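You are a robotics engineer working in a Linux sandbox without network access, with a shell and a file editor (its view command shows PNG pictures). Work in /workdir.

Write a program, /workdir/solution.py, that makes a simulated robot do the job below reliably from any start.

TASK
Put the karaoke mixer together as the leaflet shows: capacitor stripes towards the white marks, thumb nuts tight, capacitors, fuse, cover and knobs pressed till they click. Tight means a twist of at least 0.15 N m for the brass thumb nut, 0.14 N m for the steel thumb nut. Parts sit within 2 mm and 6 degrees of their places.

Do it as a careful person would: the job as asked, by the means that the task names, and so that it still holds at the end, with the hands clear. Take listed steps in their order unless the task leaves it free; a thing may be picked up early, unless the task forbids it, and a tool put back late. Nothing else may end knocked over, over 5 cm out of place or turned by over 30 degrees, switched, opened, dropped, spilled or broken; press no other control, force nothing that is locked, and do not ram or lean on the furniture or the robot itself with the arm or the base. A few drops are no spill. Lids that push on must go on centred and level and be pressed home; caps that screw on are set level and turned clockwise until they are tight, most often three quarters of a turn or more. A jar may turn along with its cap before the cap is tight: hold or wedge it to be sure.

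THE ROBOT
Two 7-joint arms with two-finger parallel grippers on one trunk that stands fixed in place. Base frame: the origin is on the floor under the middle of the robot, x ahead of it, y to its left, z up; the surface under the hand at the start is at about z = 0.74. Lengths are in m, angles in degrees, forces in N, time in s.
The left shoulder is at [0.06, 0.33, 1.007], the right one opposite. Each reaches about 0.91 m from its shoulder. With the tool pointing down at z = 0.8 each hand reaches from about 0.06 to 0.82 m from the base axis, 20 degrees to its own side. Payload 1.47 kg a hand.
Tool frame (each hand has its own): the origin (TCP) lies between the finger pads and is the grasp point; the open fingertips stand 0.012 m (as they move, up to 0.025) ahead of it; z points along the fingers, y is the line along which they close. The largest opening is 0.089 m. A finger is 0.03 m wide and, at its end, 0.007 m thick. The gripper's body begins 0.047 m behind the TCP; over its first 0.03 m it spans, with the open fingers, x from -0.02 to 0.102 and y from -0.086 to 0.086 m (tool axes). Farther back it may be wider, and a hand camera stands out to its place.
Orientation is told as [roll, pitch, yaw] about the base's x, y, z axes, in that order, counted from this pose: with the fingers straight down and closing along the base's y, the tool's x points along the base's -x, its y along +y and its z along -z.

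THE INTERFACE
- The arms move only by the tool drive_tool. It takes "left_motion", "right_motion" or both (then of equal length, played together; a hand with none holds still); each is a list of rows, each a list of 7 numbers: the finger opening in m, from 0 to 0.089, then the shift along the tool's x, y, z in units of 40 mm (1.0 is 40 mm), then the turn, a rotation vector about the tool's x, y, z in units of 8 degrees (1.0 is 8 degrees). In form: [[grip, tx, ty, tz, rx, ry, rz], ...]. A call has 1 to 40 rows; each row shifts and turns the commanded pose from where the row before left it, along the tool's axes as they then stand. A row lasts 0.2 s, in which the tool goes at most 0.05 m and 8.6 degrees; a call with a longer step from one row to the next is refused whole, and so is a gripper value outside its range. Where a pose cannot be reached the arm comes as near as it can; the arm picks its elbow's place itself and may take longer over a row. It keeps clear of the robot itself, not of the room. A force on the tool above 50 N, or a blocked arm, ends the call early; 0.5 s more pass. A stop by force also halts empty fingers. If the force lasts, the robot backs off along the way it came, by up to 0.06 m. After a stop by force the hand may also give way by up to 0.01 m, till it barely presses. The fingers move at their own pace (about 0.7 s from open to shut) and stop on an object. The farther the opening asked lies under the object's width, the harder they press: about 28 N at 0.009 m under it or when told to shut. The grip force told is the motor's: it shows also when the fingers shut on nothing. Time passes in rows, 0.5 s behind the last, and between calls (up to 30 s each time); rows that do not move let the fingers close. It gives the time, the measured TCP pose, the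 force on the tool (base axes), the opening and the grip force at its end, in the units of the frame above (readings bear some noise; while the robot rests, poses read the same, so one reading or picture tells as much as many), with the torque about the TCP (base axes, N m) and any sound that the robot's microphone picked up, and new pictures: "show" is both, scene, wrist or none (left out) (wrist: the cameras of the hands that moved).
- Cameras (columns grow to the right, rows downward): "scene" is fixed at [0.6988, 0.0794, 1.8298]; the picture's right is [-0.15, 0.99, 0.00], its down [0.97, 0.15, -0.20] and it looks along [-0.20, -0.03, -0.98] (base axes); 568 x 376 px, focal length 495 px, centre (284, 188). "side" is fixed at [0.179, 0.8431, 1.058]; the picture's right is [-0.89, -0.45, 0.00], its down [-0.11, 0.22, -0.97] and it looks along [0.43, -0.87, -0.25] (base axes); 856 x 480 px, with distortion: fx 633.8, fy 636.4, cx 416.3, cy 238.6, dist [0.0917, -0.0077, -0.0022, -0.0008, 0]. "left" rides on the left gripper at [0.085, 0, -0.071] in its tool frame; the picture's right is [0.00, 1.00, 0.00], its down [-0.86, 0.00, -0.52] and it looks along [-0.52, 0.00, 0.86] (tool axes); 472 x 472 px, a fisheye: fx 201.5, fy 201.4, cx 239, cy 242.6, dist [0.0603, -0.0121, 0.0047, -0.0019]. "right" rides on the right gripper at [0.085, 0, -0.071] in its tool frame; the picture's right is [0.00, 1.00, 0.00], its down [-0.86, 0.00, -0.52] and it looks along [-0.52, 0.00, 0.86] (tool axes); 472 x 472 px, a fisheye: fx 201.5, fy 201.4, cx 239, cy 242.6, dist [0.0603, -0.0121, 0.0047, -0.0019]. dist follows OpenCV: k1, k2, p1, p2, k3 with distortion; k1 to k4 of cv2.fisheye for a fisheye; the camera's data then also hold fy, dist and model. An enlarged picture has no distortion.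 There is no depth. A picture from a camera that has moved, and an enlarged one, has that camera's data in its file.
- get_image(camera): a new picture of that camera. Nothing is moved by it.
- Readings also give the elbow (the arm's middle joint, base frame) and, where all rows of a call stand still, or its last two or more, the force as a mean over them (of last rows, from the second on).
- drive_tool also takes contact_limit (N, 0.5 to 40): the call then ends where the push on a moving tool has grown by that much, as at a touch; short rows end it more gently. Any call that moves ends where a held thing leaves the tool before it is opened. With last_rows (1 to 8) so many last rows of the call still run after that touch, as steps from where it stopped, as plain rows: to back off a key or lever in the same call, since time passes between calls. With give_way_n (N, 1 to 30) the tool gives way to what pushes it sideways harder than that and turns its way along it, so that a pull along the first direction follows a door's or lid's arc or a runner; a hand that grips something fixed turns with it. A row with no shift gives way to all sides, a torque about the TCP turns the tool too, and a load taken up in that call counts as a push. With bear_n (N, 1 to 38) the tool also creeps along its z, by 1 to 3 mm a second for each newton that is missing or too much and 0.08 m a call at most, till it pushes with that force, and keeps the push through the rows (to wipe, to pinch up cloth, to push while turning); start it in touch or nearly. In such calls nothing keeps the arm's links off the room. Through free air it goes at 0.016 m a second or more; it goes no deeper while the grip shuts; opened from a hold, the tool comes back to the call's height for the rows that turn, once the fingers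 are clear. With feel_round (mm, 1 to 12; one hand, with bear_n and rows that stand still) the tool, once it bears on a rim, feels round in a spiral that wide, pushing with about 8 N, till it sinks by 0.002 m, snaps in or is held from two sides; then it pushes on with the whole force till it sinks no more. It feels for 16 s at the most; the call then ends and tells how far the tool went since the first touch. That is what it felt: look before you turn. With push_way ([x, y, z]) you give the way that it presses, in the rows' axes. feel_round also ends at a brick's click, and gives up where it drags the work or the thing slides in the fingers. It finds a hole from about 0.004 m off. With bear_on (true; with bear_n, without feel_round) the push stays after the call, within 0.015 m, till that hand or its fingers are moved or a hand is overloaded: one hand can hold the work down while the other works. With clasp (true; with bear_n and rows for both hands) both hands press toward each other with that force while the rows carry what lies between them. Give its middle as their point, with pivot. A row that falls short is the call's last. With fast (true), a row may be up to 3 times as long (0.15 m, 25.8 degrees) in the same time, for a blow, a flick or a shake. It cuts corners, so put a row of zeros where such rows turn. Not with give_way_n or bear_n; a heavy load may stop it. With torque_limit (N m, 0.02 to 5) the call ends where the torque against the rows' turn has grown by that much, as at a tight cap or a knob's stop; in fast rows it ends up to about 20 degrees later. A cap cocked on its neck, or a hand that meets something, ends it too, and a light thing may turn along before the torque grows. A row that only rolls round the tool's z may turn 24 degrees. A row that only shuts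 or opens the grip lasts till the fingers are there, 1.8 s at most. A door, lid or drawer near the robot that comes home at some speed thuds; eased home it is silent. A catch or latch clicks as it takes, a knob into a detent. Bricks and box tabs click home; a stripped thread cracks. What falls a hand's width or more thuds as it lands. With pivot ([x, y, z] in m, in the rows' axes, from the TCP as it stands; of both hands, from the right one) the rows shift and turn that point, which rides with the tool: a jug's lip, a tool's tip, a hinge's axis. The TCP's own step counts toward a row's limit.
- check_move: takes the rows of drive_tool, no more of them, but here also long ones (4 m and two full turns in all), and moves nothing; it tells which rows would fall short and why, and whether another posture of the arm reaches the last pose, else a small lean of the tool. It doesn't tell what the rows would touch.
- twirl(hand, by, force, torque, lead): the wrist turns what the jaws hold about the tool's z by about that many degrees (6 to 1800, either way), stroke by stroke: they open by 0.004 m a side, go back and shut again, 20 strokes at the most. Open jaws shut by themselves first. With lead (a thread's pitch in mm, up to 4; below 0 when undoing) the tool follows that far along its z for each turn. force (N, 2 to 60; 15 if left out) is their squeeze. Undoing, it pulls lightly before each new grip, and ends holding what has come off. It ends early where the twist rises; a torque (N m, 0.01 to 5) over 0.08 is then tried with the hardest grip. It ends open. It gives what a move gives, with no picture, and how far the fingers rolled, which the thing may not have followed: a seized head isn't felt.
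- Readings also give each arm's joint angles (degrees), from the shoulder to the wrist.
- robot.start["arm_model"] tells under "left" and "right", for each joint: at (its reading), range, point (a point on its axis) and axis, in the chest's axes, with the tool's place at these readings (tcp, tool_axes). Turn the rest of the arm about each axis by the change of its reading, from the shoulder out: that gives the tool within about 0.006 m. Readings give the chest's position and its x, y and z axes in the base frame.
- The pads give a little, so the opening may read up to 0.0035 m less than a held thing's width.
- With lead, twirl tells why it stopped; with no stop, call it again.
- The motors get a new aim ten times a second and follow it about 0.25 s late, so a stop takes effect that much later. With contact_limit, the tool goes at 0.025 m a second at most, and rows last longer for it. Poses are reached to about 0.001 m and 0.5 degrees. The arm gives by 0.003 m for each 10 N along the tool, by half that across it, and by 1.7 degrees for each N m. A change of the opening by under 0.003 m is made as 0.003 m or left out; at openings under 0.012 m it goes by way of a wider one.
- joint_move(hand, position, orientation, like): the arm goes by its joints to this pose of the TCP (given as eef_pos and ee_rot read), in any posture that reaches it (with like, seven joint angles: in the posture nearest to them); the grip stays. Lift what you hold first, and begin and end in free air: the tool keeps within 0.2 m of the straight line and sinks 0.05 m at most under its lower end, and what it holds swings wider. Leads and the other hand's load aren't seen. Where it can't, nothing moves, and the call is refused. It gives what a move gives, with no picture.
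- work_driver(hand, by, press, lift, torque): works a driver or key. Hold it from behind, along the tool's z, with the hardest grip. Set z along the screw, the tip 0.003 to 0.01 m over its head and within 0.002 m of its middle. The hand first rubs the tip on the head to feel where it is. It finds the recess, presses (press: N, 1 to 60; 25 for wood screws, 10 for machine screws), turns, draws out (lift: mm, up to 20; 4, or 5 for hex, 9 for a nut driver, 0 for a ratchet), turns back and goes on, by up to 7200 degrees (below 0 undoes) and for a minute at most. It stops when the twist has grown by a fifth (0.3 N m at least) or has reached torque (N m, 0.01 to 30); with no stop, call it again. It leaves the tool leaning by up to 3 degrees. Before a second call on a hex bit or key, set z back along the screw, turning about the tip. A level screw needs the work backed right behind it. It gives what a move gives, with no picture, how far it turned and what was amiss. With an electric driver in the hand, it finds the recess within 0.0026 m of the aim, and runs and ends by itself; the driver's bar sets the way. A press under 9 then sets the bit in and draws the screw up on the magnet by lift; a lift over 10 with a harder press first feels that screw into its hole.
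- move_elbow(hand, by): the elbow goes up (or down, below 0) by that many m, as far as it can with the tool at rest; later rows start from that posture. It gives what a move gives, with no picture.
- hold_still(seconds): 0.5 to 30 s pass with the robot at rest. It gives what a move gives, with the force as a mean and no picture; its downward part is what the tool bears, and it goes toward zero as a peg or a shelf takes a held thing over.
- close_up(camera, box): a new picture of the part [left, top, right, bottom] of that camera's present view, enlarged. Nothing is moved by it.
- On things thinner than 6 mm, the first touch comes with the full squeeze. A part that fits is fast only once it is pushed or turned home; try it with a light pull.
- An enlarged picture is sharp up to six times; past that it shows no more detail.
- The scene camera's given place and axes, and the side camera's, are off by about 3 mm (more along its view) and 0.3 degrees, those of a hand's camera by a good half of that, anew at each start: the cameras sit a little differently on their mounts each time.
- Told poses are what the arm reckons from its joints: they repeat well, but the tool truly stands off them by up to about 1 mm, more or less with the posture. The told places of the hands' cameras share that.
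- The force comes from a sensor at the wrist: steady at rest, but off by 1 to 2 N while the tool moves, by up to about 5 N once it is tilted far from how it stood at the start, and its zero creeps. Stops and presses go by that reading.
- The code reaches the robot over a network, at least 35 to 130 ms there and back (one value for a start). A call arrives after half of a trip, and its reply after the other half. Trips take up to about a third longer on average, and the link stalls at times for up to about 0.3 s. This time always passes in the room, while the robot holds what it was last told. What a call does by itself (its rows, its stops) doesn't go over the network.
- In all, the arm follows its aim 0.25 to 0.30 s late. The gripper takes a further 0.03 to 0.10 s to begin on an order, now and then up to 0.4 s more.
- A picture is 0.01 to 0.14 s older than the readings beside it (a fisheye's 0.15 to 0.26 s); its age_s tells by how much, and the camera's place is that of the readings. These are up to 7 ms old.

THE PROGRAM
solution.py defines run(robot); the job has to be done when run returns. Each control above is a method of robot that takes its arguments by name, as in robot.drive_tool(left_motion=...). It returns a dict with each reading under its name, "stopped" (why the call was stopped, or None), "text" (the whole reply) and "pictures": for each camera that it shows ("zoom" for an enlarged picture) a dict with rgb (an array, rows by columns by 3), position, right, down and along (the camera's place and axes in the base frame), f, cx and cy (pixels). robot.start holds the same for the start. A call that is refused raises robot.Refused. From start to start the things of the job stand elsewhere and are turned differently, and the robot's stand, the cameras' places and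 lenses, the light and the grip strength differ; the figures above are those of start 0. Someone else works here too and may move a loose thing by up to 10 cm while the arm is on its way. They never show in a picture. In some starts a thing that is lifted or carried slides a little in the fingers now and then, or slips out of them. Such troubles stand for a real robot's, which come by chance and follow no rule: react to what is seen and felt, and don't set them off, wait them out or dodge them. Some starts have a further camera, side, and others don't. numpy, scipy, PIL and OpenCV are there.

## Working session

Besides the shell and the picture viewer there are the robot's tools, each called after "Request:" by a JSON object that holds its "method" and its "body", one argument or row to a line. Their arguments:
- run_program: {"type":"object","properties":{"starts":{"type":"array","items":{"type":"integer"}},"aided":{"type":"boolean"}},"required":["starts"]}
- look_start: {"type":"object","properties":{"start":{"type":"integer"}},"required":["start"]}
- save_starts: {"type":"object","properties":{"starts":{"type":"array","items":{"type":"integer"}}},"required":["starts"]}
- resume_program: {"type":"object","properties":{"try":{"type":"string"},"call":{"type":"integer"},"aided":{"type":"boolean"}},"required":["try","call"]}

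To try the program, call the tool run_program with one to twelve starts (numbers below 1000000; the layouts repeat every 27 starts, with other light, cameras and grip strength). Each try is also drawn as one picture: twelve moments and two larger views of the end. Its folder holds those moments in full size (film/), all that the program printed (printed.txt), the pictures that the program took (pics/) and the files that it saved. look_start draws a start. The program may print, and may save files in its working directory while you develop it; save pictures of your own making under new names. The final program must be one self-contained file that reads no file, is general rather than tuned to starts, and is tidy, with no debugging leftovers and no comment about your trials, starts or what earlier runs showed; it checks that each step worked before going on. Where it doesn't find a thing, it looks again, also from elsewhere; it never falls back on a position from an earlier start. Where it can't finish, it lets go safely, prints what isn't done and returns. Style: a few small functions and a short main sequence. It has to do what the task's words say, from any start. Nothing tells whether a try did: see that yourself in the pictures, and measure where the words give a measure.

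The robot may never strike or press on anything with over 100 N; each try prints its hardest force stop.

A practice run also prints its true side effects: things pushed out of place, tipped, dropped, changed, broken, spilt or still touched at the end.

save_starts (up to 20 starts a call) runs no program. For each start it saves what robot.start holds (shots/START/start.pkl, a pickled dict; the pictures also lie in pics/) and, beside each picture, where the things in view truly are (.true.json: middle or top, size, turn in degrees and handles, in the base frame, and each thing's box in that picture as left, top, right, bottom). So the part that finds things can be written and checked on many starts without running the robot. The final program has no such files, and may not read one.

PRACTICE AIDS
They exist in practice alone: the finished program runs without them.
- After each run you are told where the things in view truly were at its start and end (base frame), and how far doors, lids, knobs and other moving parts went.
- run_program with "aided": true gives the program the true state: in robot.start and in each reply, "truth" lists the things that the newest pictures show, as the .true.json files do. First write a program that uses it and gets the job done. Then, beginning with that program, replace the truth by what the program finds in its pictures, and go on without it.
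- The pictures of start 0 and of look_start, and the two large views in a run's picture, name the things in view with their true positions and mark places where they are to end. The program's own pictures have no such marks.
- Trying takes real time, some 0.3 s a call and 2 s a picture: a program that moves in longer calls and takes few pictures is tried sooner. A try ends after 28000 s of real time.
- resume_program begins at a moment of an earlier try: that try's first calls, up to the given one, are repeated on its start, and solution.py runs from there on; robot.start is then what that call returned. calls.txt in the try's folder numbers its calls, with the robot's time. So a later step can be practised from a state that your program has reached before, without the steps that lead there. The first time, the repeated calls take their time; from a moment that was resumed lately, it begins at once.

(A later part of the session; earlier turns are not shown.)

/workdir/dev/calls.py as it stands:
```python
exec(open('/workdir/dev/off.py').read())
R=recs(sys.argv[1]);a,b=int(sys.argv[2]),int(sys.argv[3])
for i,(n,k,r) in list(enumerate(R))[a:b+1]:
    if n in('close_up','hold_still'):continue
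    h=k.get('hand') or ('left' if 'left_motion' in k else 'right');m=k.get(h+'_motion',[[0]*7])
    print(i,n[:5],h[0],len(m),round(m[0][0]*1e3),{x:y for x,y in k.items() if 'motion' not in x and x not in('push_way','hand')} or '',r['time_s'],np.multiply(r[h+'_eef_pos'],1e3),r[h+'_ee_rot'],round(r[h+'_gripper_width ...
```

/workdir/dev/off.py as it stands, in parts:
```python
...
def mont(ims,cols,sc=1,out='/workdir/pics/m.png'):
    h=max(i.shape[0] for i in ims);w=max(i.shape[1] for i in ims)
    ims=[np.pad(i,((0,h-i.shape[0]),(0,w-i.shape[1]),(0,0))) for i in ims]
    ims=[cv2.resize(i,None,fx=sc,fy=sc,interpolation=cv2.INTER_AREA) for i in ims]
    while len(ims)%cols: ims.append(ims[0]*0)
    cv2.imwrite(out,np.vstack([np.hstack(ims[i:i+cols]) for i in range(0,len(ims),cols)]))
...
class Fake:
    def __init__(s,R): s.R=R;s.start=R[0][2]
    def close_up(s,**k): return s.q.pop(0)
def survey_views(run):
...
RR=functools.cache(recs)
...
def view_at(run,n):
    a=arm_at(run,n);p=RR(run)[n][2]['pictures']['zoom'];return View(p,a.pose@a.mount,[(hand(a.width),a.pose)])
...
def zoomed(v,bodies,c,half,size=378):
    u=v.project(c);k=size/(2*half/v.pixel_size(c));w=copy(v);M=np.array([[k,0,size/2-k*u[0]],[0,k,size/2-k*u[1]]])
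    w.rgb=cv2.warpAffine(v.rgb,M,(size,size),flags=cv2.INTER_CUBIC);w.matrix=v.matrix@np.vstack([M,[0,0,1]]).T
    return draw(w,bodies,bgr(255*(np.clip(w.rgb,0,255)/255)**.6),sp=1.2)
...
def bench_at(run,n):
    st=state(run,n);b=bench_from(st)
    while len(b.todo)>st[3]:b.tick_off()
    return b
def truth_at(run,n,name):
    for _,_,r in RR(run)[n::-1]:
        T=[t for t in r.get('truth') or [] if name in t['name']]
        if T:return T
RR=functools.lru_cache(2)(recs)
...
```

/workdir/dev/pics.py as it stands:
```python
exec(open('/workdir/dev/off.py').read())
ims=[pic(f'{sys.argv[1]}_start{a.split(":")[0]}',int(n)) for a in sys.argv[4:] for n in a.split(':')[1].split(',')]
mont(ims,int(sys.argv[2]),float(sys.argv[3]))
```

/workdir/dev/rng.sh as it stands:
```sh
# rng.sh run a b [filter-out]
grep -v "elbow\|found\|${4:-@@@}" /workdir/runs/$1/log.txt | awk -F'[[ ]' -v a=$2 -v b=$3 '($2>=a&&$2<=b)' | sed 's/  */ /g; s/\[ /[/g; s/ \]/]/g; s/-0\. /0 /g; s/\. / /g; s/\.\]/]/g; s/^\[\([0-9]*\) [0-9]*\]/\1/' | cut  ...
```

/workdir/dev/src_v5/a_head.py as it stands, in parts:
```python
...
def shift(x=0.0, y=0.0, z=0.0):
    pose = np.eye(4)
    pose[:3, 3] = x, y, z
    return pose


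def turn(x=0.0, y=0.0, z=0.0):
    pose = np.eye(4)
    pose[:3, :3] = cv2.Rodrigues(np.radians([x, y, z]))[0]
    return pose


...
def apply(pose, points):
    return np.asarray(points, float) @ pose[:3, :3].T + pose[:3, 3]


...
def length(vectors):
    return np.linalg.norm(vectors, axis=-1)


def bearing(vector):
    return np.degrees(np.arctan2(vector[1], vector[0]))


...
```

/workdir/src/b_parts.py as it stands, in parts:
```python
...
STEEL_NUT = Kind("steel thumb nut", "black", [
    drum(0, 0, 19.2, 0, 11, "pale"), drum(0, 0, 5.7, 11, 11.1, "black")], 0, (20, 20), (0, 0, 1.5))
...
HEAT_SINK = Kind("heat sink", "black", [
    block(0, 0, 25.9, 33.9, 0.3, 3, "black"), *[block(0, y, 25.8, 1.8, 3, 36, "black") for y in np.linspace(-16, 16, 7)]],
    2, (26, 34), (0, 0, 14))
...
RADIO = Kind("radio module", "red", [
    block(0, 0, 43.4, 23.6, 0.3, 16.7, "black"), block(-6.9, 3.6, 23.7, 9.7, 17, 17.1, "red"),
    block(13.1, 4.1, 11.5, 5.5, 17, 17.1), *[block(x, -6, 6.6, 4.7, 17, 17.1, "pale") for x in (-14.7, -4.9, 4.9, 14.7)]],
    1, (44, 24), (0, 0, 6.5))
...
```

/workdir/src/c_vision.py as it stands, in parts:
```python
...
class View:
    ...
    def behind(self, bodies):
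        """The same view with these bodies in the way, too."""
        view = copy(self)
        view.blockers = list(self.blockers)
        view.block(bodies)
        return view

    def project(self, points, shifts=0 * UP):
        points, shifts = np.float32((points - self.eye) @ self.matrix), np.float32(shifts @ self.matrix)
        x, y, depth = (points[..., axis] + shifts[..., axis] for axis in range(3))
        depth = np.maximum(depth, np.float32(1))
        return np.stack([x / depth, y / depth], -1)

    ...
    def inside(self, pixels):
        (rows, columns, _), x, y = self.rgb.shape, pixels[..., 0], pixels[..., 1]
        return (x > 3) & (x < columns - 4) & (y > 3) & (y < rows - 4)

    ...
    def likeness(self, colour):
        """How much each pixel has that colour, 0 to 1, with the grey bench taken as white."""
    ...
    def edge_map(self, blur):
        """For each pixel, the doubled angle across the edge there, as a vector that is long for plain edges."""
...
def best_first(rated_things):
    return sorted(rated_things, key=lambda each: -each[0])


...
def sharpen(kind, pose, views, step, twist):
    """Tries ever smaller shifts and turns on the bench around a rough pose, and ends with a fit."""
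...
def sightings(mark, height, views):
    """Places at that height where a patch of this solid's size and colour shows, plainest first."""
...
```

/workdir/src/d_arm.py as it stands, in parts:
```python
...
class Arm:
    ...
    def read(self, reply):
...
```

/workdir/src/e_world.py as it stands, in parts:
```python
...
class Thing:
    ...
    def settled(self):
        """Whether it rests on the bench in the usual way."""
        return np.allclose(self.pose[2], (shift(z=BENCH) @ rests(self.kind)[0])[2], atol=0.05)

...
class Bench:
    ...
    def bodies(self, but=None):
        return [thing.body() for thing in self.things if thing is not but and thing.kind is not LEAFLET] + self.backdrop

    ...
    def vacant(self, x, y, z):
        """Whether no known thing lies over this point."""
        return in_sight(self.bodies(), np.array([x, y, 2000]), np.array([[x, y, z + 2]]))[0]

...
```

Request:
{"method": "run_program", "body": {
  "starts": [108,109,110,111,115,119],
  "aided": true
}}

```text
start 108: the program ran to its end; ended at 1329 s after 643 calls; force stops 0; side effects: none; picture: runs/027_start108/film.png
truly, at the start (base frame, m): mixer chassis middle [0.537, 0.003, 0.764], turned -89.0 degrees; ring transformer middle [0.46, 0.196, 0.752], turned 7.0 degrees; clamp disc middle [0.732, 0.359, 0.743], turned 162.0 degrees; black heat sink middle [0.459, -0.221, 0.758], turned 151.0 degrees; brown tone board middle [0.584, 0.315, 0.754], turned -2.0 degrees; radio module middle [0.428, -0.036, 0.748], turned 115.0 degrees; blue face plate middle [0.66, 0.12, 0.753], turned -90.0 degrees; brass thumb nut middle [0.742, 0.273, 0.745], turned 149.0 degrees; blue capacitor middle [0.546, -0.268, 0.756], turned -174.0 degrees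; blue capacitor middle [0.484, -0.382, 0.756], turned 118.0 degrees; red fuse middle [0.453, -0.164, 0.743], turned 178.0 degrees; steel thumb nut middle [0.603, 0.251, 0.745], turned 81.0 degrees; steel thumb nut middle [0.582, 0.422, 0.745], turned -164.0 degrees; black knob middle [0.542, -0.44, 0.748], turned -32.0 degrees; black knob middle [0.587, -0.153, 0.748], turned -158.0 degrees; black knob middle [0.549, -0.223, 0.748], turned -90.0 degrees
truly, at the end (base frame, m): mixer chassis middle [0.536, 0.002, 0.764], turned -88.0 degrees; ring transformer middle [0.567, 0.084, 0.759], turned -35.0 degrees; clamp disc middle [0.568, 0.084, 0.775], turned -92.0 degrees; black heat sink middle [0.572, -0.079, 0.769], turned 92.0 degrees; brown tone board middle [0.503, 0.0, 0.771], turned -88.0 degrees; radio module middle [0.413, 0.015, 0.748], turned -4.0 degrees; blue face plate middle [0.503, 0.0, 0.76], turned -89.0 degrees; brass thumb nut middle [0.567, 0.084, 0.789], turned 60.0 degrees; blue capacitor middle [0.57, -0.005, 0.767], turned -88.0 degrees; blue capacitor middle [0.569, 0.029, 0.767], turned -88.0 degrees; red fuse middle [0.571, -0.038, 0.764], turned -89.0 degrees; steel thumb nut middle [0.501, 0.102, 0.779], turned 44.0 degrees; steel thumb nut middle [0.506, -0.1, 0.779], turned -71.0 degrees; black knob middle [0.402, -0.023, 0.748], turned -119.0 degrees; black knob middle [0.503, 0.02, 0.783], turned -107.0 degrees; black knob middle [0.504, -0.007, 0.784], turned -10.0 degrees

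start 109: the program ran to its end; ended at 1207 s after 569 calls; force stops 0; side effects: none; picture: runs/027_start109/film.png
truly, at the start (base frame, m): mixer chassis middle [0.645, -0.085, 0.764], turned -89.0 degrees; ring transformer middle [0.631, 0.084, 0.752], turned -97.0 degrees; clamp disc middle [0.675, 0.203, 0.743], turned -124.0 degrees; black heat sink middle [0.616, -0.246, 0.758], turned 77.0 degrees; brown tone board middle [0.537, 0.192, 0.754], turned -94.0 degrees; radio module middle [0.694, -0.362, 0.748], turned -135.0 degrees; blue face plate middle [0.76, 0.07, 0.753], turned -90.0 degrees; brass thumb nut middle [0.798, 0.278, 0.745], turned -169.0 degrees; blue capacitor middle [0.525, -0.064, 0.756], turned -140.0 degrees; blue capacitor middle [0.535, -0.182, 0.756], turned 47.0 degrees; red fuse middle [0.597, -0.307, 0.743], turned -4.0 degrees; steel thumb nut middle [0.721, 0.288, 0.745], turned 143.0 degrees; steel thumb nut middle [0.695, 0.098, 0.745], turned 162.0 degrees; black knob middle [0.629, -0.445, 0.748], turned 172.0 degrees; black knob middle [0.524, 0.031, 0.748], turned -27.0 degrees; black knob middle [0.704, -0.269, 0.748], turned -100.0 degrees
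truly, at the end (base frame, m): mixer chassis middle [0.626, -0.096, 0.764], turned -86.0 degrees; ring transformer middle [0.653, -0.013, 0.759], turned 11.0 degrees; clamp disc middle [0.653, -0.013, 0.774], turned -116.0 degrees; black heat sink middle [0.664, -0.175, 0.769], turned 94.0 degrees; brown tone board middle [0.662, 0.244, 0.754], turned 180.0 degrees; radio module middle [0.694, -0.362, 0.748], turned -135.0 degrees; blue face plate middle [0.76, 0.07, 0.753], turned -90.0 degrees; brass thumb nut middle [0.654, -0.013, 0.783], turned -128.0 degrees; blue capacitor middle [0.614, -0.063, 0.756], turned 93.0 degrees; blue capacitor middle [0.657, -0.068, 0.767], turned -87.0 degrees; red fuse middle [0.661, -0.135, 0.764], turned -87.0 degrees; steel thumb nut middle [0.721, 0.288, 0.745], turned 143.0 degrees; steel thumb nut middle [0.695, 0.098, 0.745], turned 162.0 degrees; black knob middle [0.629, -0.445, 0.748], turned 172.0 degrees; black knob middle [0.524, 0.031, 0.748], turned -27.0 degrees; black knob middle [0.704, -0.269, 0.748], turned -100.0 degrees

start 110: the program ran to its end; ended at 1407 s after 674 calls; force stops 0; side effects: none; picture: runs/027_start110/film.png
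truly, at the start (base frame, m): mixer chassis middle [0.638, -0.04, 0.764], turned -95.0 degrees; ring transformer middle [0.658, 0.179, 0.752], turned 118.0 degrees; clamp disc middle [0.728, 0.399, 0.743], turned -149.0 degrees; black heat sink middle [0.778, -0.363, 0.758], turned -36.0 degrees; brown tone board middle [0.561, 0.237, 0.754], turned 83.0 degrees; radio module middle [0.642, -0.406, 0.748], turned 95.0 degrees; blue face plate middle [0.76, 0.12, 0.753], turned -90.0 degrees; brass thumb nut middle [0.713, 0.271, 0.745], turned -7.0 degrees; blue capacitor middle [0.537, -0.408, 0.756], turned 148.0 degrees; blue capacitor middle [0.623, -0.204, 0.756], turned -84.0 degrees; red fuse middle [0.595, -0.244, 0.743], turned 126.0 degrees; steel thumb nut middle [0.64, 0.341, 0.745], turned -24.0 degrees; steel thumb nut middle [0.874, 0.247, 0.745], turned 100.0 degrees; black knob middle [0.686, -0.21, 0.748], turned 121.0 degrees; black knob middle [0.725, -0.318, 0.748], turned -169.0 degrees; black knob middle [0.546, -0.246, 0.748], turned 32.0 degrees
truly, at the end (base frame, m): mixer chassis middle [0.637, -0.042, 0.764], turned -95.0 degrees; ring transformer middle [0.676, 0.037, 0.759], turned -31.0 degrees; clamp disc middle [0.676, 0.036, 0.774], turned -153.0 degrees; black heat sink middle [0.663, -0.126, 0.769], turned 86.0 degrees; brown tone board middle [0.603, -0.039, 0.771], turned -95.0 degrees; radio module middle [0.609, 0.023, 0.766], turned -95.0 degrees; blue face plate middle [0.604, -0.039, 0.76], turned -95.0 degrees; brass thumb nut middle [0.677, 0.036, 0.783], turned 0.0 degrees; blue capacitor middle [0.669, -0.052, 0.767], turned -95.0 degrees; blue capacitor middle [0.672, -0.018, 0.767], turned -94.0 degrees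; red fuse middle [0.667, -0.085, 0.764], turned 85.0 degrees; steel thumb nut middle [0.595, -0.139, 0.779], turned 134.0 degrees; steel thumb nut middle [0.646, 0.191, 0.749], turned -178.0 degrees; black knob middle [0.605, -0.019, 0.783], turned 86.0 degrees; black knob middle [0.603, -0.047, 0.783], turned -145.0 degrees; black knob middle [0.6, -0.075, 0.783], turned 96.0 degrees

start 111: the program ran to its end; ended at 2784 s after 1271 calls; force stops 0; side effects: none; picture: runs/027_start111/film.png
truly, at the start (base frame, m): mixer chassis middle [0.588, -0.101, 0.764], turned -93.0 degrees; ring transformer middle [0.6, 0.269, 0.752], turned -135.0 degrees; clamp disc middle [0.781, 0.151, 0.743], turned 174.0 degrees; black heat sink middle [0.475, -0.134, 0.758], turned -83.0 degrees; brown tone board middle [0.513, 0.22, 0.754], turned -89.0 degrees; radio module middle [0.584, -0.31, 0.748], turned 20.0 degrees; blue face plate middle [0.71, 0.061, 0.753], turned -89.0 degrees; brass thumb nut middle [0.594, 0.156, 0.745], turned -140.0 degrees; blue capacitor middle [0.609, -0.431, 0.756], turned -83.0 degrees; blue capacitor middle [0.654, -0.247, 0.756], turned 17.0 degrees; red fuse middle [0.703, -0.375, 0.743], turned 4.0 degrees; steel thumb nut middle [0.834, 0.229, 0.745], turned -107.0 degrees; steel thumb nut middle [0.521, 0.366, 0.745], turned -1.0 degrees; black knob middle [0.763, -0.417, 0.748], turned -79.0 degrees; black knob middle [0.757, -0.356, 0.748], turned 77.0 degrees; black knob middle [0.606, -0.259, 0.748], turned -75.0 degrees
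truly, at the end (base frame, m): mixer chassis middle [0.572, -0.11, 0.764], turned -88.0 degrees; ring transformer middle [0.601, -0.028, 0.759], turned 15.0 degrees; clamp disc middle [0.602, -0.028, 0.775], turned 110.0 degrees; black heat sink middle [0.608, -0.191, 0.769], turned -89.0 degrees; brown tone board middle [0.54, -0.112, 0.771], turned -88.0 degrees; radio module middle [0.582, -0.112, 0.761], turned 90.0 degrees; blue face plate middle [0.539, -0.111, 0.76], turned -88.0 degrees; brass thumb nut middle [0.602, -0.028, 0.784], turned 173.0 degrees; blue capacitor middle [0.604, -0.083, 0.767], turned -86.0 degrees; blue capacitor middle [0.606, -0.117, 0.768], turned -88.0 degrees; red fuse middle [0.606, -0.15, 0.764], turned -88.0 degrees; steel thumb nut middle [0.542, -0.213, 0.779], turned -85.0 degrees; steel thumb nut middle [0.535, -0.011, 0.779], turned 179.0 degrees; black knob middle [0.578, -0.187, 0.755], turned -88.0 degrees; black knob middle [0.539, -0.092, 0.783], turned 164.0 degrees; black knob middle [0.541, -0.148, 0.783], turned 22.0 degrees

start 115: the program ran to its end; ended at 1162 s after 564 calls; force stops 0; side effects: none; picture: runs/027_start115/film.png
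truly, at the start (base frame, m): mixer chassis middle [0.534, -0.123, 0.764], turned -84.0 degrees; ring transformer middle [0.533, 0.329, 0.752], turned 158.0 degrees; clamp disc middle [0.746, 0.284, 0.743], turned -176.0 degrees; black heat sink middle [0.544, -0.447, 0.758], turned -33.0 degrees; brown tone board middle [0.444, 0.155, 0.754], turned -91.0 degrees; radio module middle [0.57, -0.29, 0.748], turned 64.0 degrees; blue face plate middle [0.703, 0.167, 0.753], turned 9.0 degrees; brass thumb nut middle [0.418, -0.082, 0.745], turned 129.0 degrees; blue capacitor middle [0.478, -0.311, 0.756], turned -167.0 degrees; blue capacitor middle [0.686, -0.41, 0.756], turned -28.0 degrees; red fuse middle [0.431, -0.518, 0.743], turned 81.0 degrees; steel thumb nut middle [0.413, -0.026, 0.745], turned -162.0 degrees; steel thumb nut middle [0.51, 0.192, 0.745], turned -168.0 degrees; black knob middle [0.534, -0.39, 0.748], turned -117.0 degrees; black knob middle [0.46, -0.463, 0.748], turned -179.0 degrees; black knob middle [0.58, -0.376, 0.748], turned -149.0 degrees
truly, at the end (base frame, m): mixer chassis middle [0.517, -0.124, 0.764], turned -86.0 degrees; ring transformer middle [0.545, -0.041, 0.759], turned -108.0 degrees; clamp disc middle [0.545, -0.041, 0.774], turned 152.0 degrees; black heat sink middle [0.556, -0.203, 0.769], turned -86.0 degrees; brown tone board middle [0.661, 0.279, 0.754], turned 0.0 degrees; radio module middle [0.57, -0.29, 0.748], turned 64.0 degrees; blue face plate middle [0.703, 0.167, 0.753], turned 9.0 degrees; brass thumb nut middle [0.545, -0.041, 0.783], turned 82.0 degrees; blue capacitor middle [0.492, -0.182, 0.756], turned -86.0 degrees; blue capacitor middle [0.549, -0.096, 0.767], turned -86.0 degrees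; red fuse middle [0.553, -0.162, 0.764], turned -86.0 degrees; steel thumb nut middle [0.413, -0.026, 0.745], turned -162.0 degrees; steel thumb nut middle [0.51, 0.192, 0.745], turned -168.0 degrees; black knob middle [0.534, -0.39, 0.748], turned -117.0 degrees; black knob middle [0.46, -0.463, 0.748], turned -179.0 degrees; black knob middle [0.58, -0.376, 0.748], turned -149.0 degrees

start 119: the program ran to its end; ended at 1659 s after 775 calls; force stops 1, the hardest at 50 N; side effects: ma knob3 on the floor; picture: runs/027_start119/film.png
truly, at the start (base frame, m): mixer chassis middle [0.487, -0.084, 0.764], turned -88.0 degrees; ring transformer middle [0.526, 0.159, 0.752], turned -20.0 degrees; clamp disc middle [0.797, 0.318, 0.743], turned 137.0 degrees; black heat sink middle [0.746, -0.401, 0.758], turned -142.0 degrees; brown tone board middle [0.445, 0.224, 0.754], turned 90.0 degrees; radio module middle [0.533, -0.354, 0.748], turned 87.0 degrees; blue face plate middle [0.667, 0.04, 0.753], turned -93.0 degrees; brass thumb nut middle [0.688, 0.391, 0.745], turned -143.0 degrees; blue capacitor middle [0.486, -0.406, 0.756], turned 158.0 degrees; blue capacitor middle [0.674, -0.438, 0.756], turned 28.0 degrees; red fuse middle [0.677, -0.373, 0.743], turned -139.0 degrees; steel thumb nut middle [0.775, 0.205, 0.745], turned 161.0 degrees; steel thumb nut middle [0.539, 0.09, 0.745], turned 145.0 degrees; black knob middle [0.701, -0.311, 0.748], turned 162.0 degrees; black knob middle [0.523, -0.449, 0.748], turned -130.0 degrees; black knob middle [0.567, -0.259, 0.748], turned 63.0 degrees
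truly, at the end (base frame, m): mixer chassis middle [0.486, -0.083, 0.764], turned -88.0 degrees; ring transformer middle [0.516, -0.001, 0.759], turned 61.0 degrees; clamp disc middle [0.516, -0.001, 0.774], turned -57.0 degrees; black heat sink middle [0.58, -0.207, 0.757], turned 87.0 degrees; brown tone board middle [0.452, -0.084, 0.771], turned -88.0 degrees; radio module middle [0.45, -0.022, 0.766], turned -88.0 degrees; blue face plate middle [0.453, -0.084, 0.76], turned -88.0 degrees; brass thumb nut middle [0.516, -0.001, 0.783], turned -162.0 degrees; blue capacitor middle [0.519, -0.09, 0.767], turned -89.0 degrees; blue capacitor middle [0.518, -0.056, 0.767], turned -88.0 degrees; red fuse middle [0.52, -0.123, 0.765], turned 92.0 degrees; steel thumb nut middle [0.456, -0.185, 0.779], turned 91.0 degrees; steel thumb nut middle [0.45, 0.017, 0.779], turned -162.0 degrees; black knob middle [0.452, -0.092, 0.783], turned 71.0 degrees; black knob middle [0.453, -0.12, 0.783], turned -118.0 degrees; black knob middle [0.452, -0.064, 0.783], turned 69.0 degrees
```

```bash
cd /workdir; for s in 108 109 110 111 115 119; do echo "## $s"; awk '/missing/{f=1} f' runs/027_start$s/log.txt | grep "FORCED\|SETBACK\|SKIP\|found\|Error" | grep -v "SETBACK forced" | sed 's/ [0-9]*\] / /; s/^\[//; s/  */ /g; s/SETBACK/S/; s/\.[0-9] / /g' | cut -c1-75 | head -48; done
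```

```text
## 108
98 FORCED brass thumb nut 
189 S no brass thumb nut is to be seen
189 SKIP brass thumb nut
249 FORCED fuse 
260 found fuse 0.78 [ 411 -209 742.7] 56 True
361 FORCED radio module 
370 found radio module 0.46 [561 -21 797.7] -88 [ 2 -57. -0. ]
383 found radio module 0.43 [563 -23 779.1] -89 [ 0 -51. -25.6]
383 S the radio module is not where it was seen
383 S no hand can get at it
383 S no hand can get at it
383 S no hand can get at it
383 S no hand can get at it
383 S no hand can get at it
383 S no hand can get at it
383 S no hand can get at it
383 SKIP radio module
450 FORCED steel thumb nut 
460 found steel thumb nut 0.57 [518 -27 776. ] 0 [-0. 0. 57.]
560 FORCED black knob 
584 S the right hand did not get to its place
586 S the right hand did not get to its place
603 S the black knob left the fingers
613 found black knob 0 [395 -18 748.7] -29 [ 49 -28. 0. ]
613 found black knob 0 [550 16 778.7] 12 [55 11 -0. ]
613 S no hand can get at it
613 S no hand can get at it
613 S no hand can get at it
613 S no hand can get at it
613 S no hand can get at it
613 SKIP black knob
613 S no hand can get at it
613 S no hand can get at it
613 S no hand can get at it
613 S no hand can get at it
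613 S no hand can get at it
613 S no hand can get at it
613 S no hand can get at it
613 S no hand can get at it
613 S no hand can get at it
613 SKIP black knob
## 109
78 FORCED clamp disc 
87 found clamp disc 0.59 [675 39 747.8] -5 [ 0 23 51.9]
200 FORCED capacitor 
209 found capacitor 0.49 [615. -54 755. ] 2 [57. 2 0. ]
209 S no hand can get at it
209 S no hand can get at it
209 S no hand can get at it
209 S no hand can get at it
209 S no hand can get at it
209 S no hand can get at it
209 S no hand can get at it
209 S no hand can get at it
209 SKIP capacitor
283 FORCED tone board 
295 found tone board 0.57 [605 -62 772.3] -89 [-1 -9 56.1]
336 S it does not go into its seat
368 S it does not go into its seat
400 S it does not go into its seat
432 S it does not go into its seat
464 S it does not go into its seat
496 S it does not go into its seat
530 S it does not go into its seat
562 S it does not go into its seat
562 SKIP tone board
## 110
57 FORCED transformer 
66 found transformer 0.75 [677 103 740. ] 0 True
150 FORCED capacitor 
159 found capacitor 0.44 [ 648 -109 756.3] -80 [-6 6 56.3]
252 FORCED heat sink 
261 found heat sink 0.56 [ 650 -215 752.9] -219 [-44 36 -0. ]
364 found face plate 0.86 [771. 148 740. ] -89 True
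364 S the face plate is not where it was seen
378 FORCED face plate 
390 found face plate 0.69 [641 -0 782.3] -96 [-14 1 55.1]
437 S the steel thumb nut left the fingers
446 found steel thumb nut 0.47 [662 67 755.6] 85 [ 5. 56 -0. ]
446 S no hand can get at it
446 S no hand can get at it
446 S no hand can get at it
446 S no hand can get at it
446 S no hand can get at it
446 S no hand can get at it
446 S no hand can get at it
446 S no hand can get at it
446 SKIP steel thumb nut
501 FORCED silver knob 
510 found silver knob 0.55 [ 592 -107 782.3] -1 [-37 5 42.7]
553 found black knob 0 [ 687 -223 740. ] 0 True
553 S the black knob is not where it was seen
611 FORCED black knob 
620 found black knob 0.69 [ 520 -165 740. ] 0 True
## 111
53 S the transformer left the fingers
63 found transformer 0.77 [622 201 740. ] 0 True
117 FORCED brass thumb nut 
126 found brass thumb nut 0 [628 49 752.2] -193 [-55 13 0. ]
151 S the brass thumb nut left the fingers
160 found brass thumb nut 0.62 [595 0 746. ] 0 [ 0. 0. 57.]
200 S it does not get tight
282 S no brass thumb nut is to be seen
282 SKIP brass thumb nut
352 FORCED fuse 
361 found fuse 0.57 [ 622 -146 760.8] -89 [ 1 -57. -0. ]
457 FORCED radio module 
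546 S no radio module is to be seen
546 SKIP radio module
574 S it does not go into its seat
607 S it does not go into its seat
625 S the face plate left the fingers
637 found face plate 0.72 [492 26 743.8] -148 [-3 5 56.6]
679 S it does not go into its seat
712 S it does not go into its seat
800 FORCED steel thumb nut 
809 found steel thumb nut 0.58 [ 547 -206. 782.4] 1 [-0 32 46.8]
840 S it has slid in the fingers
879 S the fingers did not close on it
887 found silver knob 0.64 [ 505 -394 740. ] 0 True
887 S the silver knob is not where it was seen
945 FORCED black knob 
954 found black knob 0.57 [ 589 -177 755. ] 0 [-13 -0 55.3]
954 S no hand can get at it
954 S no hand can get at it
954 S no hand can get at it
954 S no hand can get at it
954 S no hand can get at it
954 S no hand can get at it
954 S no hand can get at it
954 S no hand can get at it
954 SKIP black knob
1004 S it does not go into its seat
1036 S it does not go into its seat
1070 S it does not go into its seat
1102 S it does not go into its seat
1134 S it does not go into its seat
1166 S it does not go into its seat
1199 S it does not go into its seat
1232 S it does not go into its seat
1264 S it does not go into its seat
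1264 SKIP cover
## 115
78 FORCED clamp disc 
87 found clamp disc 0 [595 24. 740. ] 0 True
173 FORCED capacitor 
182 found capacitor 0.59 [ 525 -178 755. ] -174 [-56 -6 0. ]
189 S the fingers met something on the way down
197 S the fingers met something on the way down
199 S no hand can get at it
199 S no hand can get at it
199 S no hand can get at it
199 S no hand can get at it
199 S no hand can get at it
199 S no hand can get at it
199 SKIP capacitor
261 FORCED tone board 
275 found tone board 0.62 [494 -88 777.4] -82 [ 0 -7 56.5]
314 S it does not go into its seat
347 S it does not go into its seat
379 S it does not go into its seat
411 S it does not go into its seat
443 S it does not go into its seat
489 S it does not go into its seat
523 S it does not go into its seat
556 S it does not go into its seat
556 SKIP tone board
## 119
49 found transformer 0.81 [582 136 740. ] 0 True
49 S the transformer is not where it was seen
61 FORCED transformer 
70 found transformer 0 [535 60 740. ] 0 True
84 S it has slid in the fingers
175 FORCED capacitor 
184 found capacitor 0.56 [ 578 -155 740. ] -98 True
265 FORCED heat sink 
274 found heat sink 0.56 [527. -83 832.5] -177 [-2 56. 10.5]
288 found heat sink 0.49 [ 574 -206 740. ] -187 True
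288 S the heat sink is not where it was seen
294 S the heat sink is not where it was seen
321 found heat sink 0.49 [375 134 740. ] -265 True
329 found heat sink 0.47 [378 84 740. ] 0 True
329 S the heat sink is not where it was seen
338 found heat sink 0.48 [378 49 740. ] 0 True
338 S the heat sink is not where it was seen
344 found heat sink 0.45 [264 144 740. ] 87 True
344 S the heat sink is not where it was seen
353 S the heat sink is not where it was seen
379 found heat sink 0.47 [ 542 -541 740. ] -253 True
386 S the heat sink is not where it was seen
412 found heat sink 0.48 [375 544 740. ] 83 True
420 found heat sink 0.45 [312. 533 740. ] 76 True
420 S the heat sink is not where it was seen
420 SKIP heat sink
487 FORCED face plate 
501 found face plate 0.68 [518 -47 764. ] -90 [ 0. -0. 57.]
628 FORCED silver knob 
637 found silver knob 0.43 [ 584 -265 752.7] -194 [-55 14 0. ]
653 found silver knob 0.42 [ 708 -295 752.7] -118 [-26 -50 0. ]
653 S the silver knob is not where it was seen
653 S no hand can get at it
653 S no hand can get at it
653 S no hand can get at it
653 S no hand can get at it
653 S no hand can get at it
653 S no hand can get at it
653 S no hand can get at it
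653 SKIP silver knob
712 FORCED black knob 
721 found black knob 0.76 [ 473 -215 740. ] 0 True
```

```bash
cd /workdir && for s in 108 109 110 111 115 119; do awk '/missing/{f=1} f' runs/027_start$s/log.txt | grep -A3 "found" | grep "found\|inspect" | grep -A1 "found.*\]$" | grep inspect | sed "s/^\[/$s /; s/ [0-9]*\] inspect//; s/  */ /g"; done; sh dev/rng.sh 027_start111 160 202 | cut -c1-190 | grep -v "plan\|elbow"; python3 - <<'E'
exec(open('/workdir/dev/off.py').read())
for r,n,k in(('108',370,'radio'),('111',470,'radio'),('111',125,'brass'),('111',160,'brass'),('111',210,'brass'),('119',274,'heat'),('110',446,'steel'),('111',954,'black knob'),('108',570,'black knob'),('115',190,'capac')):
    print(r,n,[(np.multiply(t['centre'],1e3).round().tolist(),t['tilt']) for t in truth_at('027_start'+r,n,k)])
E
```

```text
108 374 radio module 0.32 [ 4.4 -4.6 0. ] -5.2
108 463 steel thumb nut 0.68 [ 1.3 0.1 -0. ] 0.0
109 90 clamp disc 0.71 [-0.8 0.4 0. ] 0.0
109 300 tone board 0.72 [-0.7 1. 0. ] -0.3
110 162 capacitor 0.67 [-2.3 1.9 0. ] -1.0
110 264 heat sink 0.62 [0.4 2.4 0. ] 0.4
110 395 face plate 0.74 [-0.2 -1. 0. ] -0.4
110 514 silver knob 0.62 [-1.5 2.3 -0. ] -0.0
111 364 fuse 0.59 [-0.5 -1.3 -0. ] -1.6
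115 279 tone board 0.8 [-0.6 0.5 -0. ] 0.1
119 278 heat sink 0.37 [-4. -2.2 -0. ] 1.1
119 505 face plate 0.62 [-0.3 -0.9 -0. ] -0.0
160 ===== brass thumb nut 
164 inspect brass thumb nut 0.75 [-1.1 -0.5 0] -0.0
166 at pick [0.2 0.5 -0.5]
167 gripped 24.5 25
170 lowered [0 -0.4 9.2]
176 inspect brass thumb nut 0.65 [0.2 -0.2 -0] -0.0
178 at pick [0.1 0.3 -0.1]
179 gripped 24.5 25
181 at grip 0 [0.4 0 0] [0 0 -0] 0.72 24.5
186 in hand 0 [0 0 0] [0 0 -0] 0.64 24.0
186 mixer 0.38 [1.3 -0.7 -0] -0.0
188 lowered [0.4 0.4 0.9]
188 SUNK 0 [0.4 0.4 0.9]
189 > twirl fingers rolled: 720.0|strokes: 5
189 twirled [-0.1 0.6 1.9] 117.0 -63.0 91.6 36.5
191 > twirl fingers rolled: 720.0|strokes: 5
191 twirled [1.1 -0.3 3] 116.0 -63.0 91.9 35.3
193 > twirl fingers rolled: 720.0|strokes: 5
193 twirled [-0.3 0.2 1.6] 116.0 -63.0 91.9 35.3
195 > twirl fingers rolled: 720.0|strokes: 5
195 twirled [0.7 -0.4 1.8] 117.0 -63.0 93.0 35.3
197 > twirl fingers rolled: 720.0|strokes: 5
197 twirled [1 -0.9 2] 117.0 -63.0 92.9 35.3
199 > twirl fingers rolled: 720.0|strokes: 5
199 twirled [0 0.3 1.9] 117.0 -63.0 92.5 35.3
200 SETBACK it does not get tight
202 ===== brass thumb nut 
108 370 [([414.0, 14.0, 748.0], 180)]
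111 470 [([583.0, -89.0, 770.0], 106)]
111 125 [([624.0, 50.0, 751.0], 90)]
111 160 [([595.0, 1.0, 753.0], 180)]
111 210 [([625.0, -22.0, 784.0], 180)]
119 274 [([581.0, -207.0, 757.0], 90)]
110 446 [([640.0, 341.0, 745.0], 0), ([646.0, 191.0, 749.0], 90)]
111 954 [([586.0, -178.0, 763.0], 15), ([549.0, -86.0, 783.0], 0), ([606.0, -259.0, 748.0], 0)]
108 570 [([542.0, -440.0, 748.0], 0), ([502.0, 20.0, 783.0], 0), ([503.0, -7.0, 784.0], 0)]
115 190 [([509.0, -181.0, 756.0], 90), ([565.0, -94.0, 767.0], 1)]
```

```bash
cd /workdir && sh dev/rng.sh 027_start115 182 198 | cut -c1-170 | grep -v "elbow"; sh dev/rng.sh 027_start111 126 151 | cut -c1-150 | grep -v "elbow"; sh dev/rng.sh 027_start108 560 603 | cut -c1-150 | grep -v "elbow" | tail -22; python3 dev/pics.py 027 4 0.8 115:186,194 108:370 111:470
```

```text
182 ===== capacitor 
182 plan left 96.0 [520 105 740] yaw -174 -180 lean [6.2 -55.7] 27
187 inspect capacitor 0.65 [0.1 -0.3 0] -0.3
187 plan left 95.0 [520 105 740] yaw -174 180 lean [5.9 -55.7] 27
189 at pick [7.9 1.1 -5.8]
189 SETBACK the fingers met something on the way down
191 ===== capacitor 
191 plan left 98.9 [590 70 740] yaw 6 180 lean [3.1 -29.8] 27
195 inspect capacitor 0.71 [1.1 0.3 0] 0.2
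195 plan left 97.9 [590 70 740] yaw 6 -180 lean [3.2 -29.8] 27
197 at pick [-4.9 -0.3 -8.4]
197 SETBACK the fingers met something on the way down
126 ===== brass thumb nut 
126 plan right 66.9 [485 35 740] yaw 167 -180 lean [-14.7 -62.3] 34
131 inspect brass thumb nut 0.67 [-0.7 -2 -0] -0.5
131 plan right 66.3 [485 35 740] yaw 166 -180 lean [-15.2 -62.2] 34
133 at pick [-1.5 0.3 0.2]
134 gripped 22.8 25
138 lowered [-0.2 -0.6 12.8]
140 plan right 0.9 direct yaw -165 -153 lean [0 0] 34
144 inspect brass thumb nut 0.56 [-1.6 -1.4 -0] -0.0
144 plan right 0.2 direct yaw -165 -153 lean [0 -0] 34
146 at pick [0.5 -0.5 -0.5]
147 gripped 24.5 25
149 at grip 0 [0.1 0 0] [0 0 0] 0.69 24.5
151 > drive_tool stopped in row 8 (right hand): the held thing left the tool; the commanded pose is now the measured one
151 SETBACK the brass thumb nut left the fingers
569 ===== black knob 
569 plan right 3.9 direct yaw -180 92 lean [0 0] 26
572 inspect black knob 0.75 [-0.6 -0.3 0] 0.0
572 plan right 2.9 direct yaw -180 92 lean [0 -0] 26
574 at pick [0.3 1 -0.1]
575 gripped 16.3 17
577 at grip 0 [-0.2 0 -0] [0 0 -0] 0.66 16.3
579 > drive_tool heard: snap
582 in hand 0 [0 0 -0] [0 0 0] 0.48 16.3
582 mixer 0.39 [0.3 0.1 0] 0.3
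584 SETBACK the right hand did not get to its place
586 SETBACK the right hand did not get to its place
589 lowered [0.6 -0.7 9.8]
591 ===== black knob 
591 plan left 5.3 direct yaw 45 -88 lean [0 0] 26
595 inspect black knob 0.82 [1.7 -0.1 0] -0.0
595 plan left 5.3 direct yaw 45 -88 lean [0 0] 26
597 at pick [0.3 -0.6 -0]
598 gripped 16.7 17
600 at grip 0 [0.1 0 -0] [0 0 -0] 0.69 16.7
603 > drive_tool stopped in row 14 (left hand): the held thing left the tool; the commanded pose is now the measured one
603 SETBACK the black knob left the fingersTraceback (most recent call last):
  File "/workdir/dev/pics.py", line 2, in <module>
    ims=[pic(f'{sys.argv[1]}_start{a.split(":")[0]}',int(n)) for a in sys.argv[4:] for n in a.split(':')[1].split(',')]
         ~~~^^^^^^^^^^^^^^^^^^^^^^^^^^^^^^^^^^^^^^^^^^^^^^^^
  File "<string>", line 72, in pic
KeyError: 'zoom'
```

```bash
cd /workdir && python3 dev/calls.py 027_start108 576 590 j | cut -c1-200; python3 - <<'E'
exec(open('/workdir/dev/off.py').read())
R=RR('027_start108')
for i in(579,583,584): print(i,R[i][2]['stopped'],[l[:200] for l in R[i][2]['text'].split('\n') if not l.startswith(('time','left_','chest','right_e','right_j','right_g','right_m'))], len(R[i][1]['right_motion']))
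print(R[583][1],R[584][1])
E
```

```text
578 drive r 5 6  1201.5 [ 542.2 -441.1  828.2] [0.4, -0.2, 179.8] 16.3 27.8 [ -6  15  -6 121   2  42 -14]
579 drive r 20 6  1206.2 [501.5  -7.3 821.4] [-0.3, -0.3, 92.1] 16.3 27.0 [ 37  24  -1 109   1  45 123]
583 drive r 4 6  1209.1 [505.3  -6.7 821.1] [-0.3, -0.1, 92.1] 16.3 27.4 [ 37  25  -1 108   0  45 123]
584 drive r 2 6  1210.2 [505.5  -6.6 821. ] [-0.2, -0.2, 92.1] 16.3 27.4 [ 37  25  -1 108   1  45 123]
585 drive r 2 6  1211.2 [504.5  -7.1 820.8] [0.0, -0.1, 92.1] 16.3 27.0 [ 37  25  -1 108   1  45 123]
586 drive r 2 6  1212.3 [504.2  -8.6 824.3] [0.4, 0.2, 92.1] 16.3 27.4 [ 37  25  -1 108   1  47 123]
587 drive r 2 6  1213.4 [504.1  -8.5 828.7] [0.3, 0.1, 92.1] 16.3 28.1 [ 37  24  -1 108   1  47 123]
588 drive r 17 6  1217.5 [414.6 -68.9 803.6] [0.2, 0.0, -150.2] 16.3 27.5 [ 22  10  14 134  -4  35  10]
589 drive r 17 6 {'contact_limit': 4} 1220.9 [416.2 -70.4 768.5] [0.2, 0.0, -150.3] 16.3 27.2 [ 22  15  12 135  -7  29  11]
590 drive r 1 24  1221.9 [416.2 -70.5 768.4] [0.2, 0.0, -150.3] 23.6 0.1 [ 22  15  12 135  -7  29  11]
579 None ['right_force: [-0.2, 0.4, 0.1]', 'right_finger_force: 27.0', "right joints allow a turn about the tool's z of: [90.0, -330.0]", 'heard: snap'] 20
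583 None ['right_force: [-1.5, 0.0, 8.8]', 'right_finger_force: 27.4', "right joints allow a turn about the tool's z of: [90.0, -330.0]"] 4
584 None ['right_force: [-2.4, -1.3, 15.9]', 'right_finger_force: 27.4', "right joints allow a turn about the tool's z of: [90.0, -330.0]"] 2
{'right_motion': [[0.006, 0.004215561104656462, -0.05583033807685496, 0.0008562805664070084, -0.037476076127099724, 0.037949040600755615, 0.017378193083305727], [0.006, -4.224565981569839e-06, -2.2458136328395994e-07, 0.07499999988068566, 6.250699064174442e-20, 1.3084765483134904e-18, 3.683164868535187e-24], [0.006, -4.224565981569839e-06, -2.2458136328395994e-07, 0.07499999988068566, 6.705681060437508e-20, 1.2599451353658956e-18, 3.781356659076889e-24], [0.006, 0.0, 0.0, 0.0, 0.0, 0.0, 0.0]]} {'right_motion': [[0.006, 0.021054912405628557, 0.03807209453811424, 0.1403520541273565, -0.03750665745307565, 0.012949110175420445, 0.017443639847397992], [0.006, 0.0, 0.0, 0.0, 0.0, 0.0, 0.0]]}
```

```bash
cd /workdir && cat > /tmp/d8.py <<'E'
exec(open('/workdir/dev/off.py').read())
np.set_printoptions(legacy='1.25');ims=[]
def three(run,n): return [i for i,(m,k,r) in enumerate(RR(run)) if m=='close_up' and i>n][:3]
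for s,n,kind,c,ri in(('110',437,STEEL_NUT,(646,191,749),shift(z=9.6)@turn(y=90)),('108',361,RADIO,(414,14,748),shift(z=17.1)@turn(x=180)),('119',265,HEAT_SINK,(581,-207,757),shift(z=17)@turn(x=90)),('111',457,RADIO,(583,-89,770),None)):
    run='027_start'+s;b=bench_at(run,n+10) if s!='111' else bench_at(run,n);c=np.array(c,float);b.things=[t for t in b.things if t.settled()];vs=[view_at(run,j).behind(b.bodies()) for j in three(run,n)];B=[]
    if ri is not None:
        for v in vs: v.likeness('pale');v.maps['edgy']=length(v.edge_map(1)).astype(np.float32)
        for col in('black','edgy'):
            pl=[p for p in sightings(kind.solids[0]._replace(colour=col),c[2],vs) if b.vacant(*p[:2],740) and np.mean([v.inside(v.project(p)) for v in vs])>.5];print(s,col,[int(length(p-c)) for p in pl[:12]])
        F=best_first(sharpen(kind,shift(*c[:2],740)@turn(z=y)@shift(*-apply(ri,kind.solids[0].middle)[:2])@ri,vs,3,12) for y in range(0,360,20));print([(f[0].round(2),round(bearing(f[1][:,2]))) for f in F[:5]]);B=[(kind.solids,F[0][1])]
    ims+=[zoomed(v,B,c,40,250) for v in vs]
mont(ims,6)
E
python3 /tmp/d8.py; grep -h -A14 "===== .* nut" runs/02[2-5]*/log.txt | grep "SUNK" | awk '{gsub(/[\[\]]/," ");print int($NF+0.5)}' | sort -n | uniq -c | tr '\n' ';'
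```

```text
110 black [9, 113, 119, 113, 127, 119, 6, 157]
110 edgy [147, 114, 15, 116, 110, 128, 110, 9, 135, 117, 6, 148]
[(0.54, 93), (0.54, 93), (0.53, 42), (0.51, 60), (0.49, 106)]
108 black [9, 17, 79, 129, 167, 71, 99, 255]
108 edgy [23, 94, 26, 155, 198, 108, 67, 25, 150, 251]
[(0.49, 127), (0.49, 127), (0.49, 128), (0.49, 128), (0.32, -142)]
119 black [14, 142, 140, 131, 124, 53, 45]
119 edgy [142, 133, 34, 69, 75, 108, 144, 62, 18, 42, 165, 101]
[(0.41, 86), (0.41, 176), (0.41, -2), (0.4, 0), (0.39, 178)]
     10 4;     20 5;     14 6;      2 7;
```

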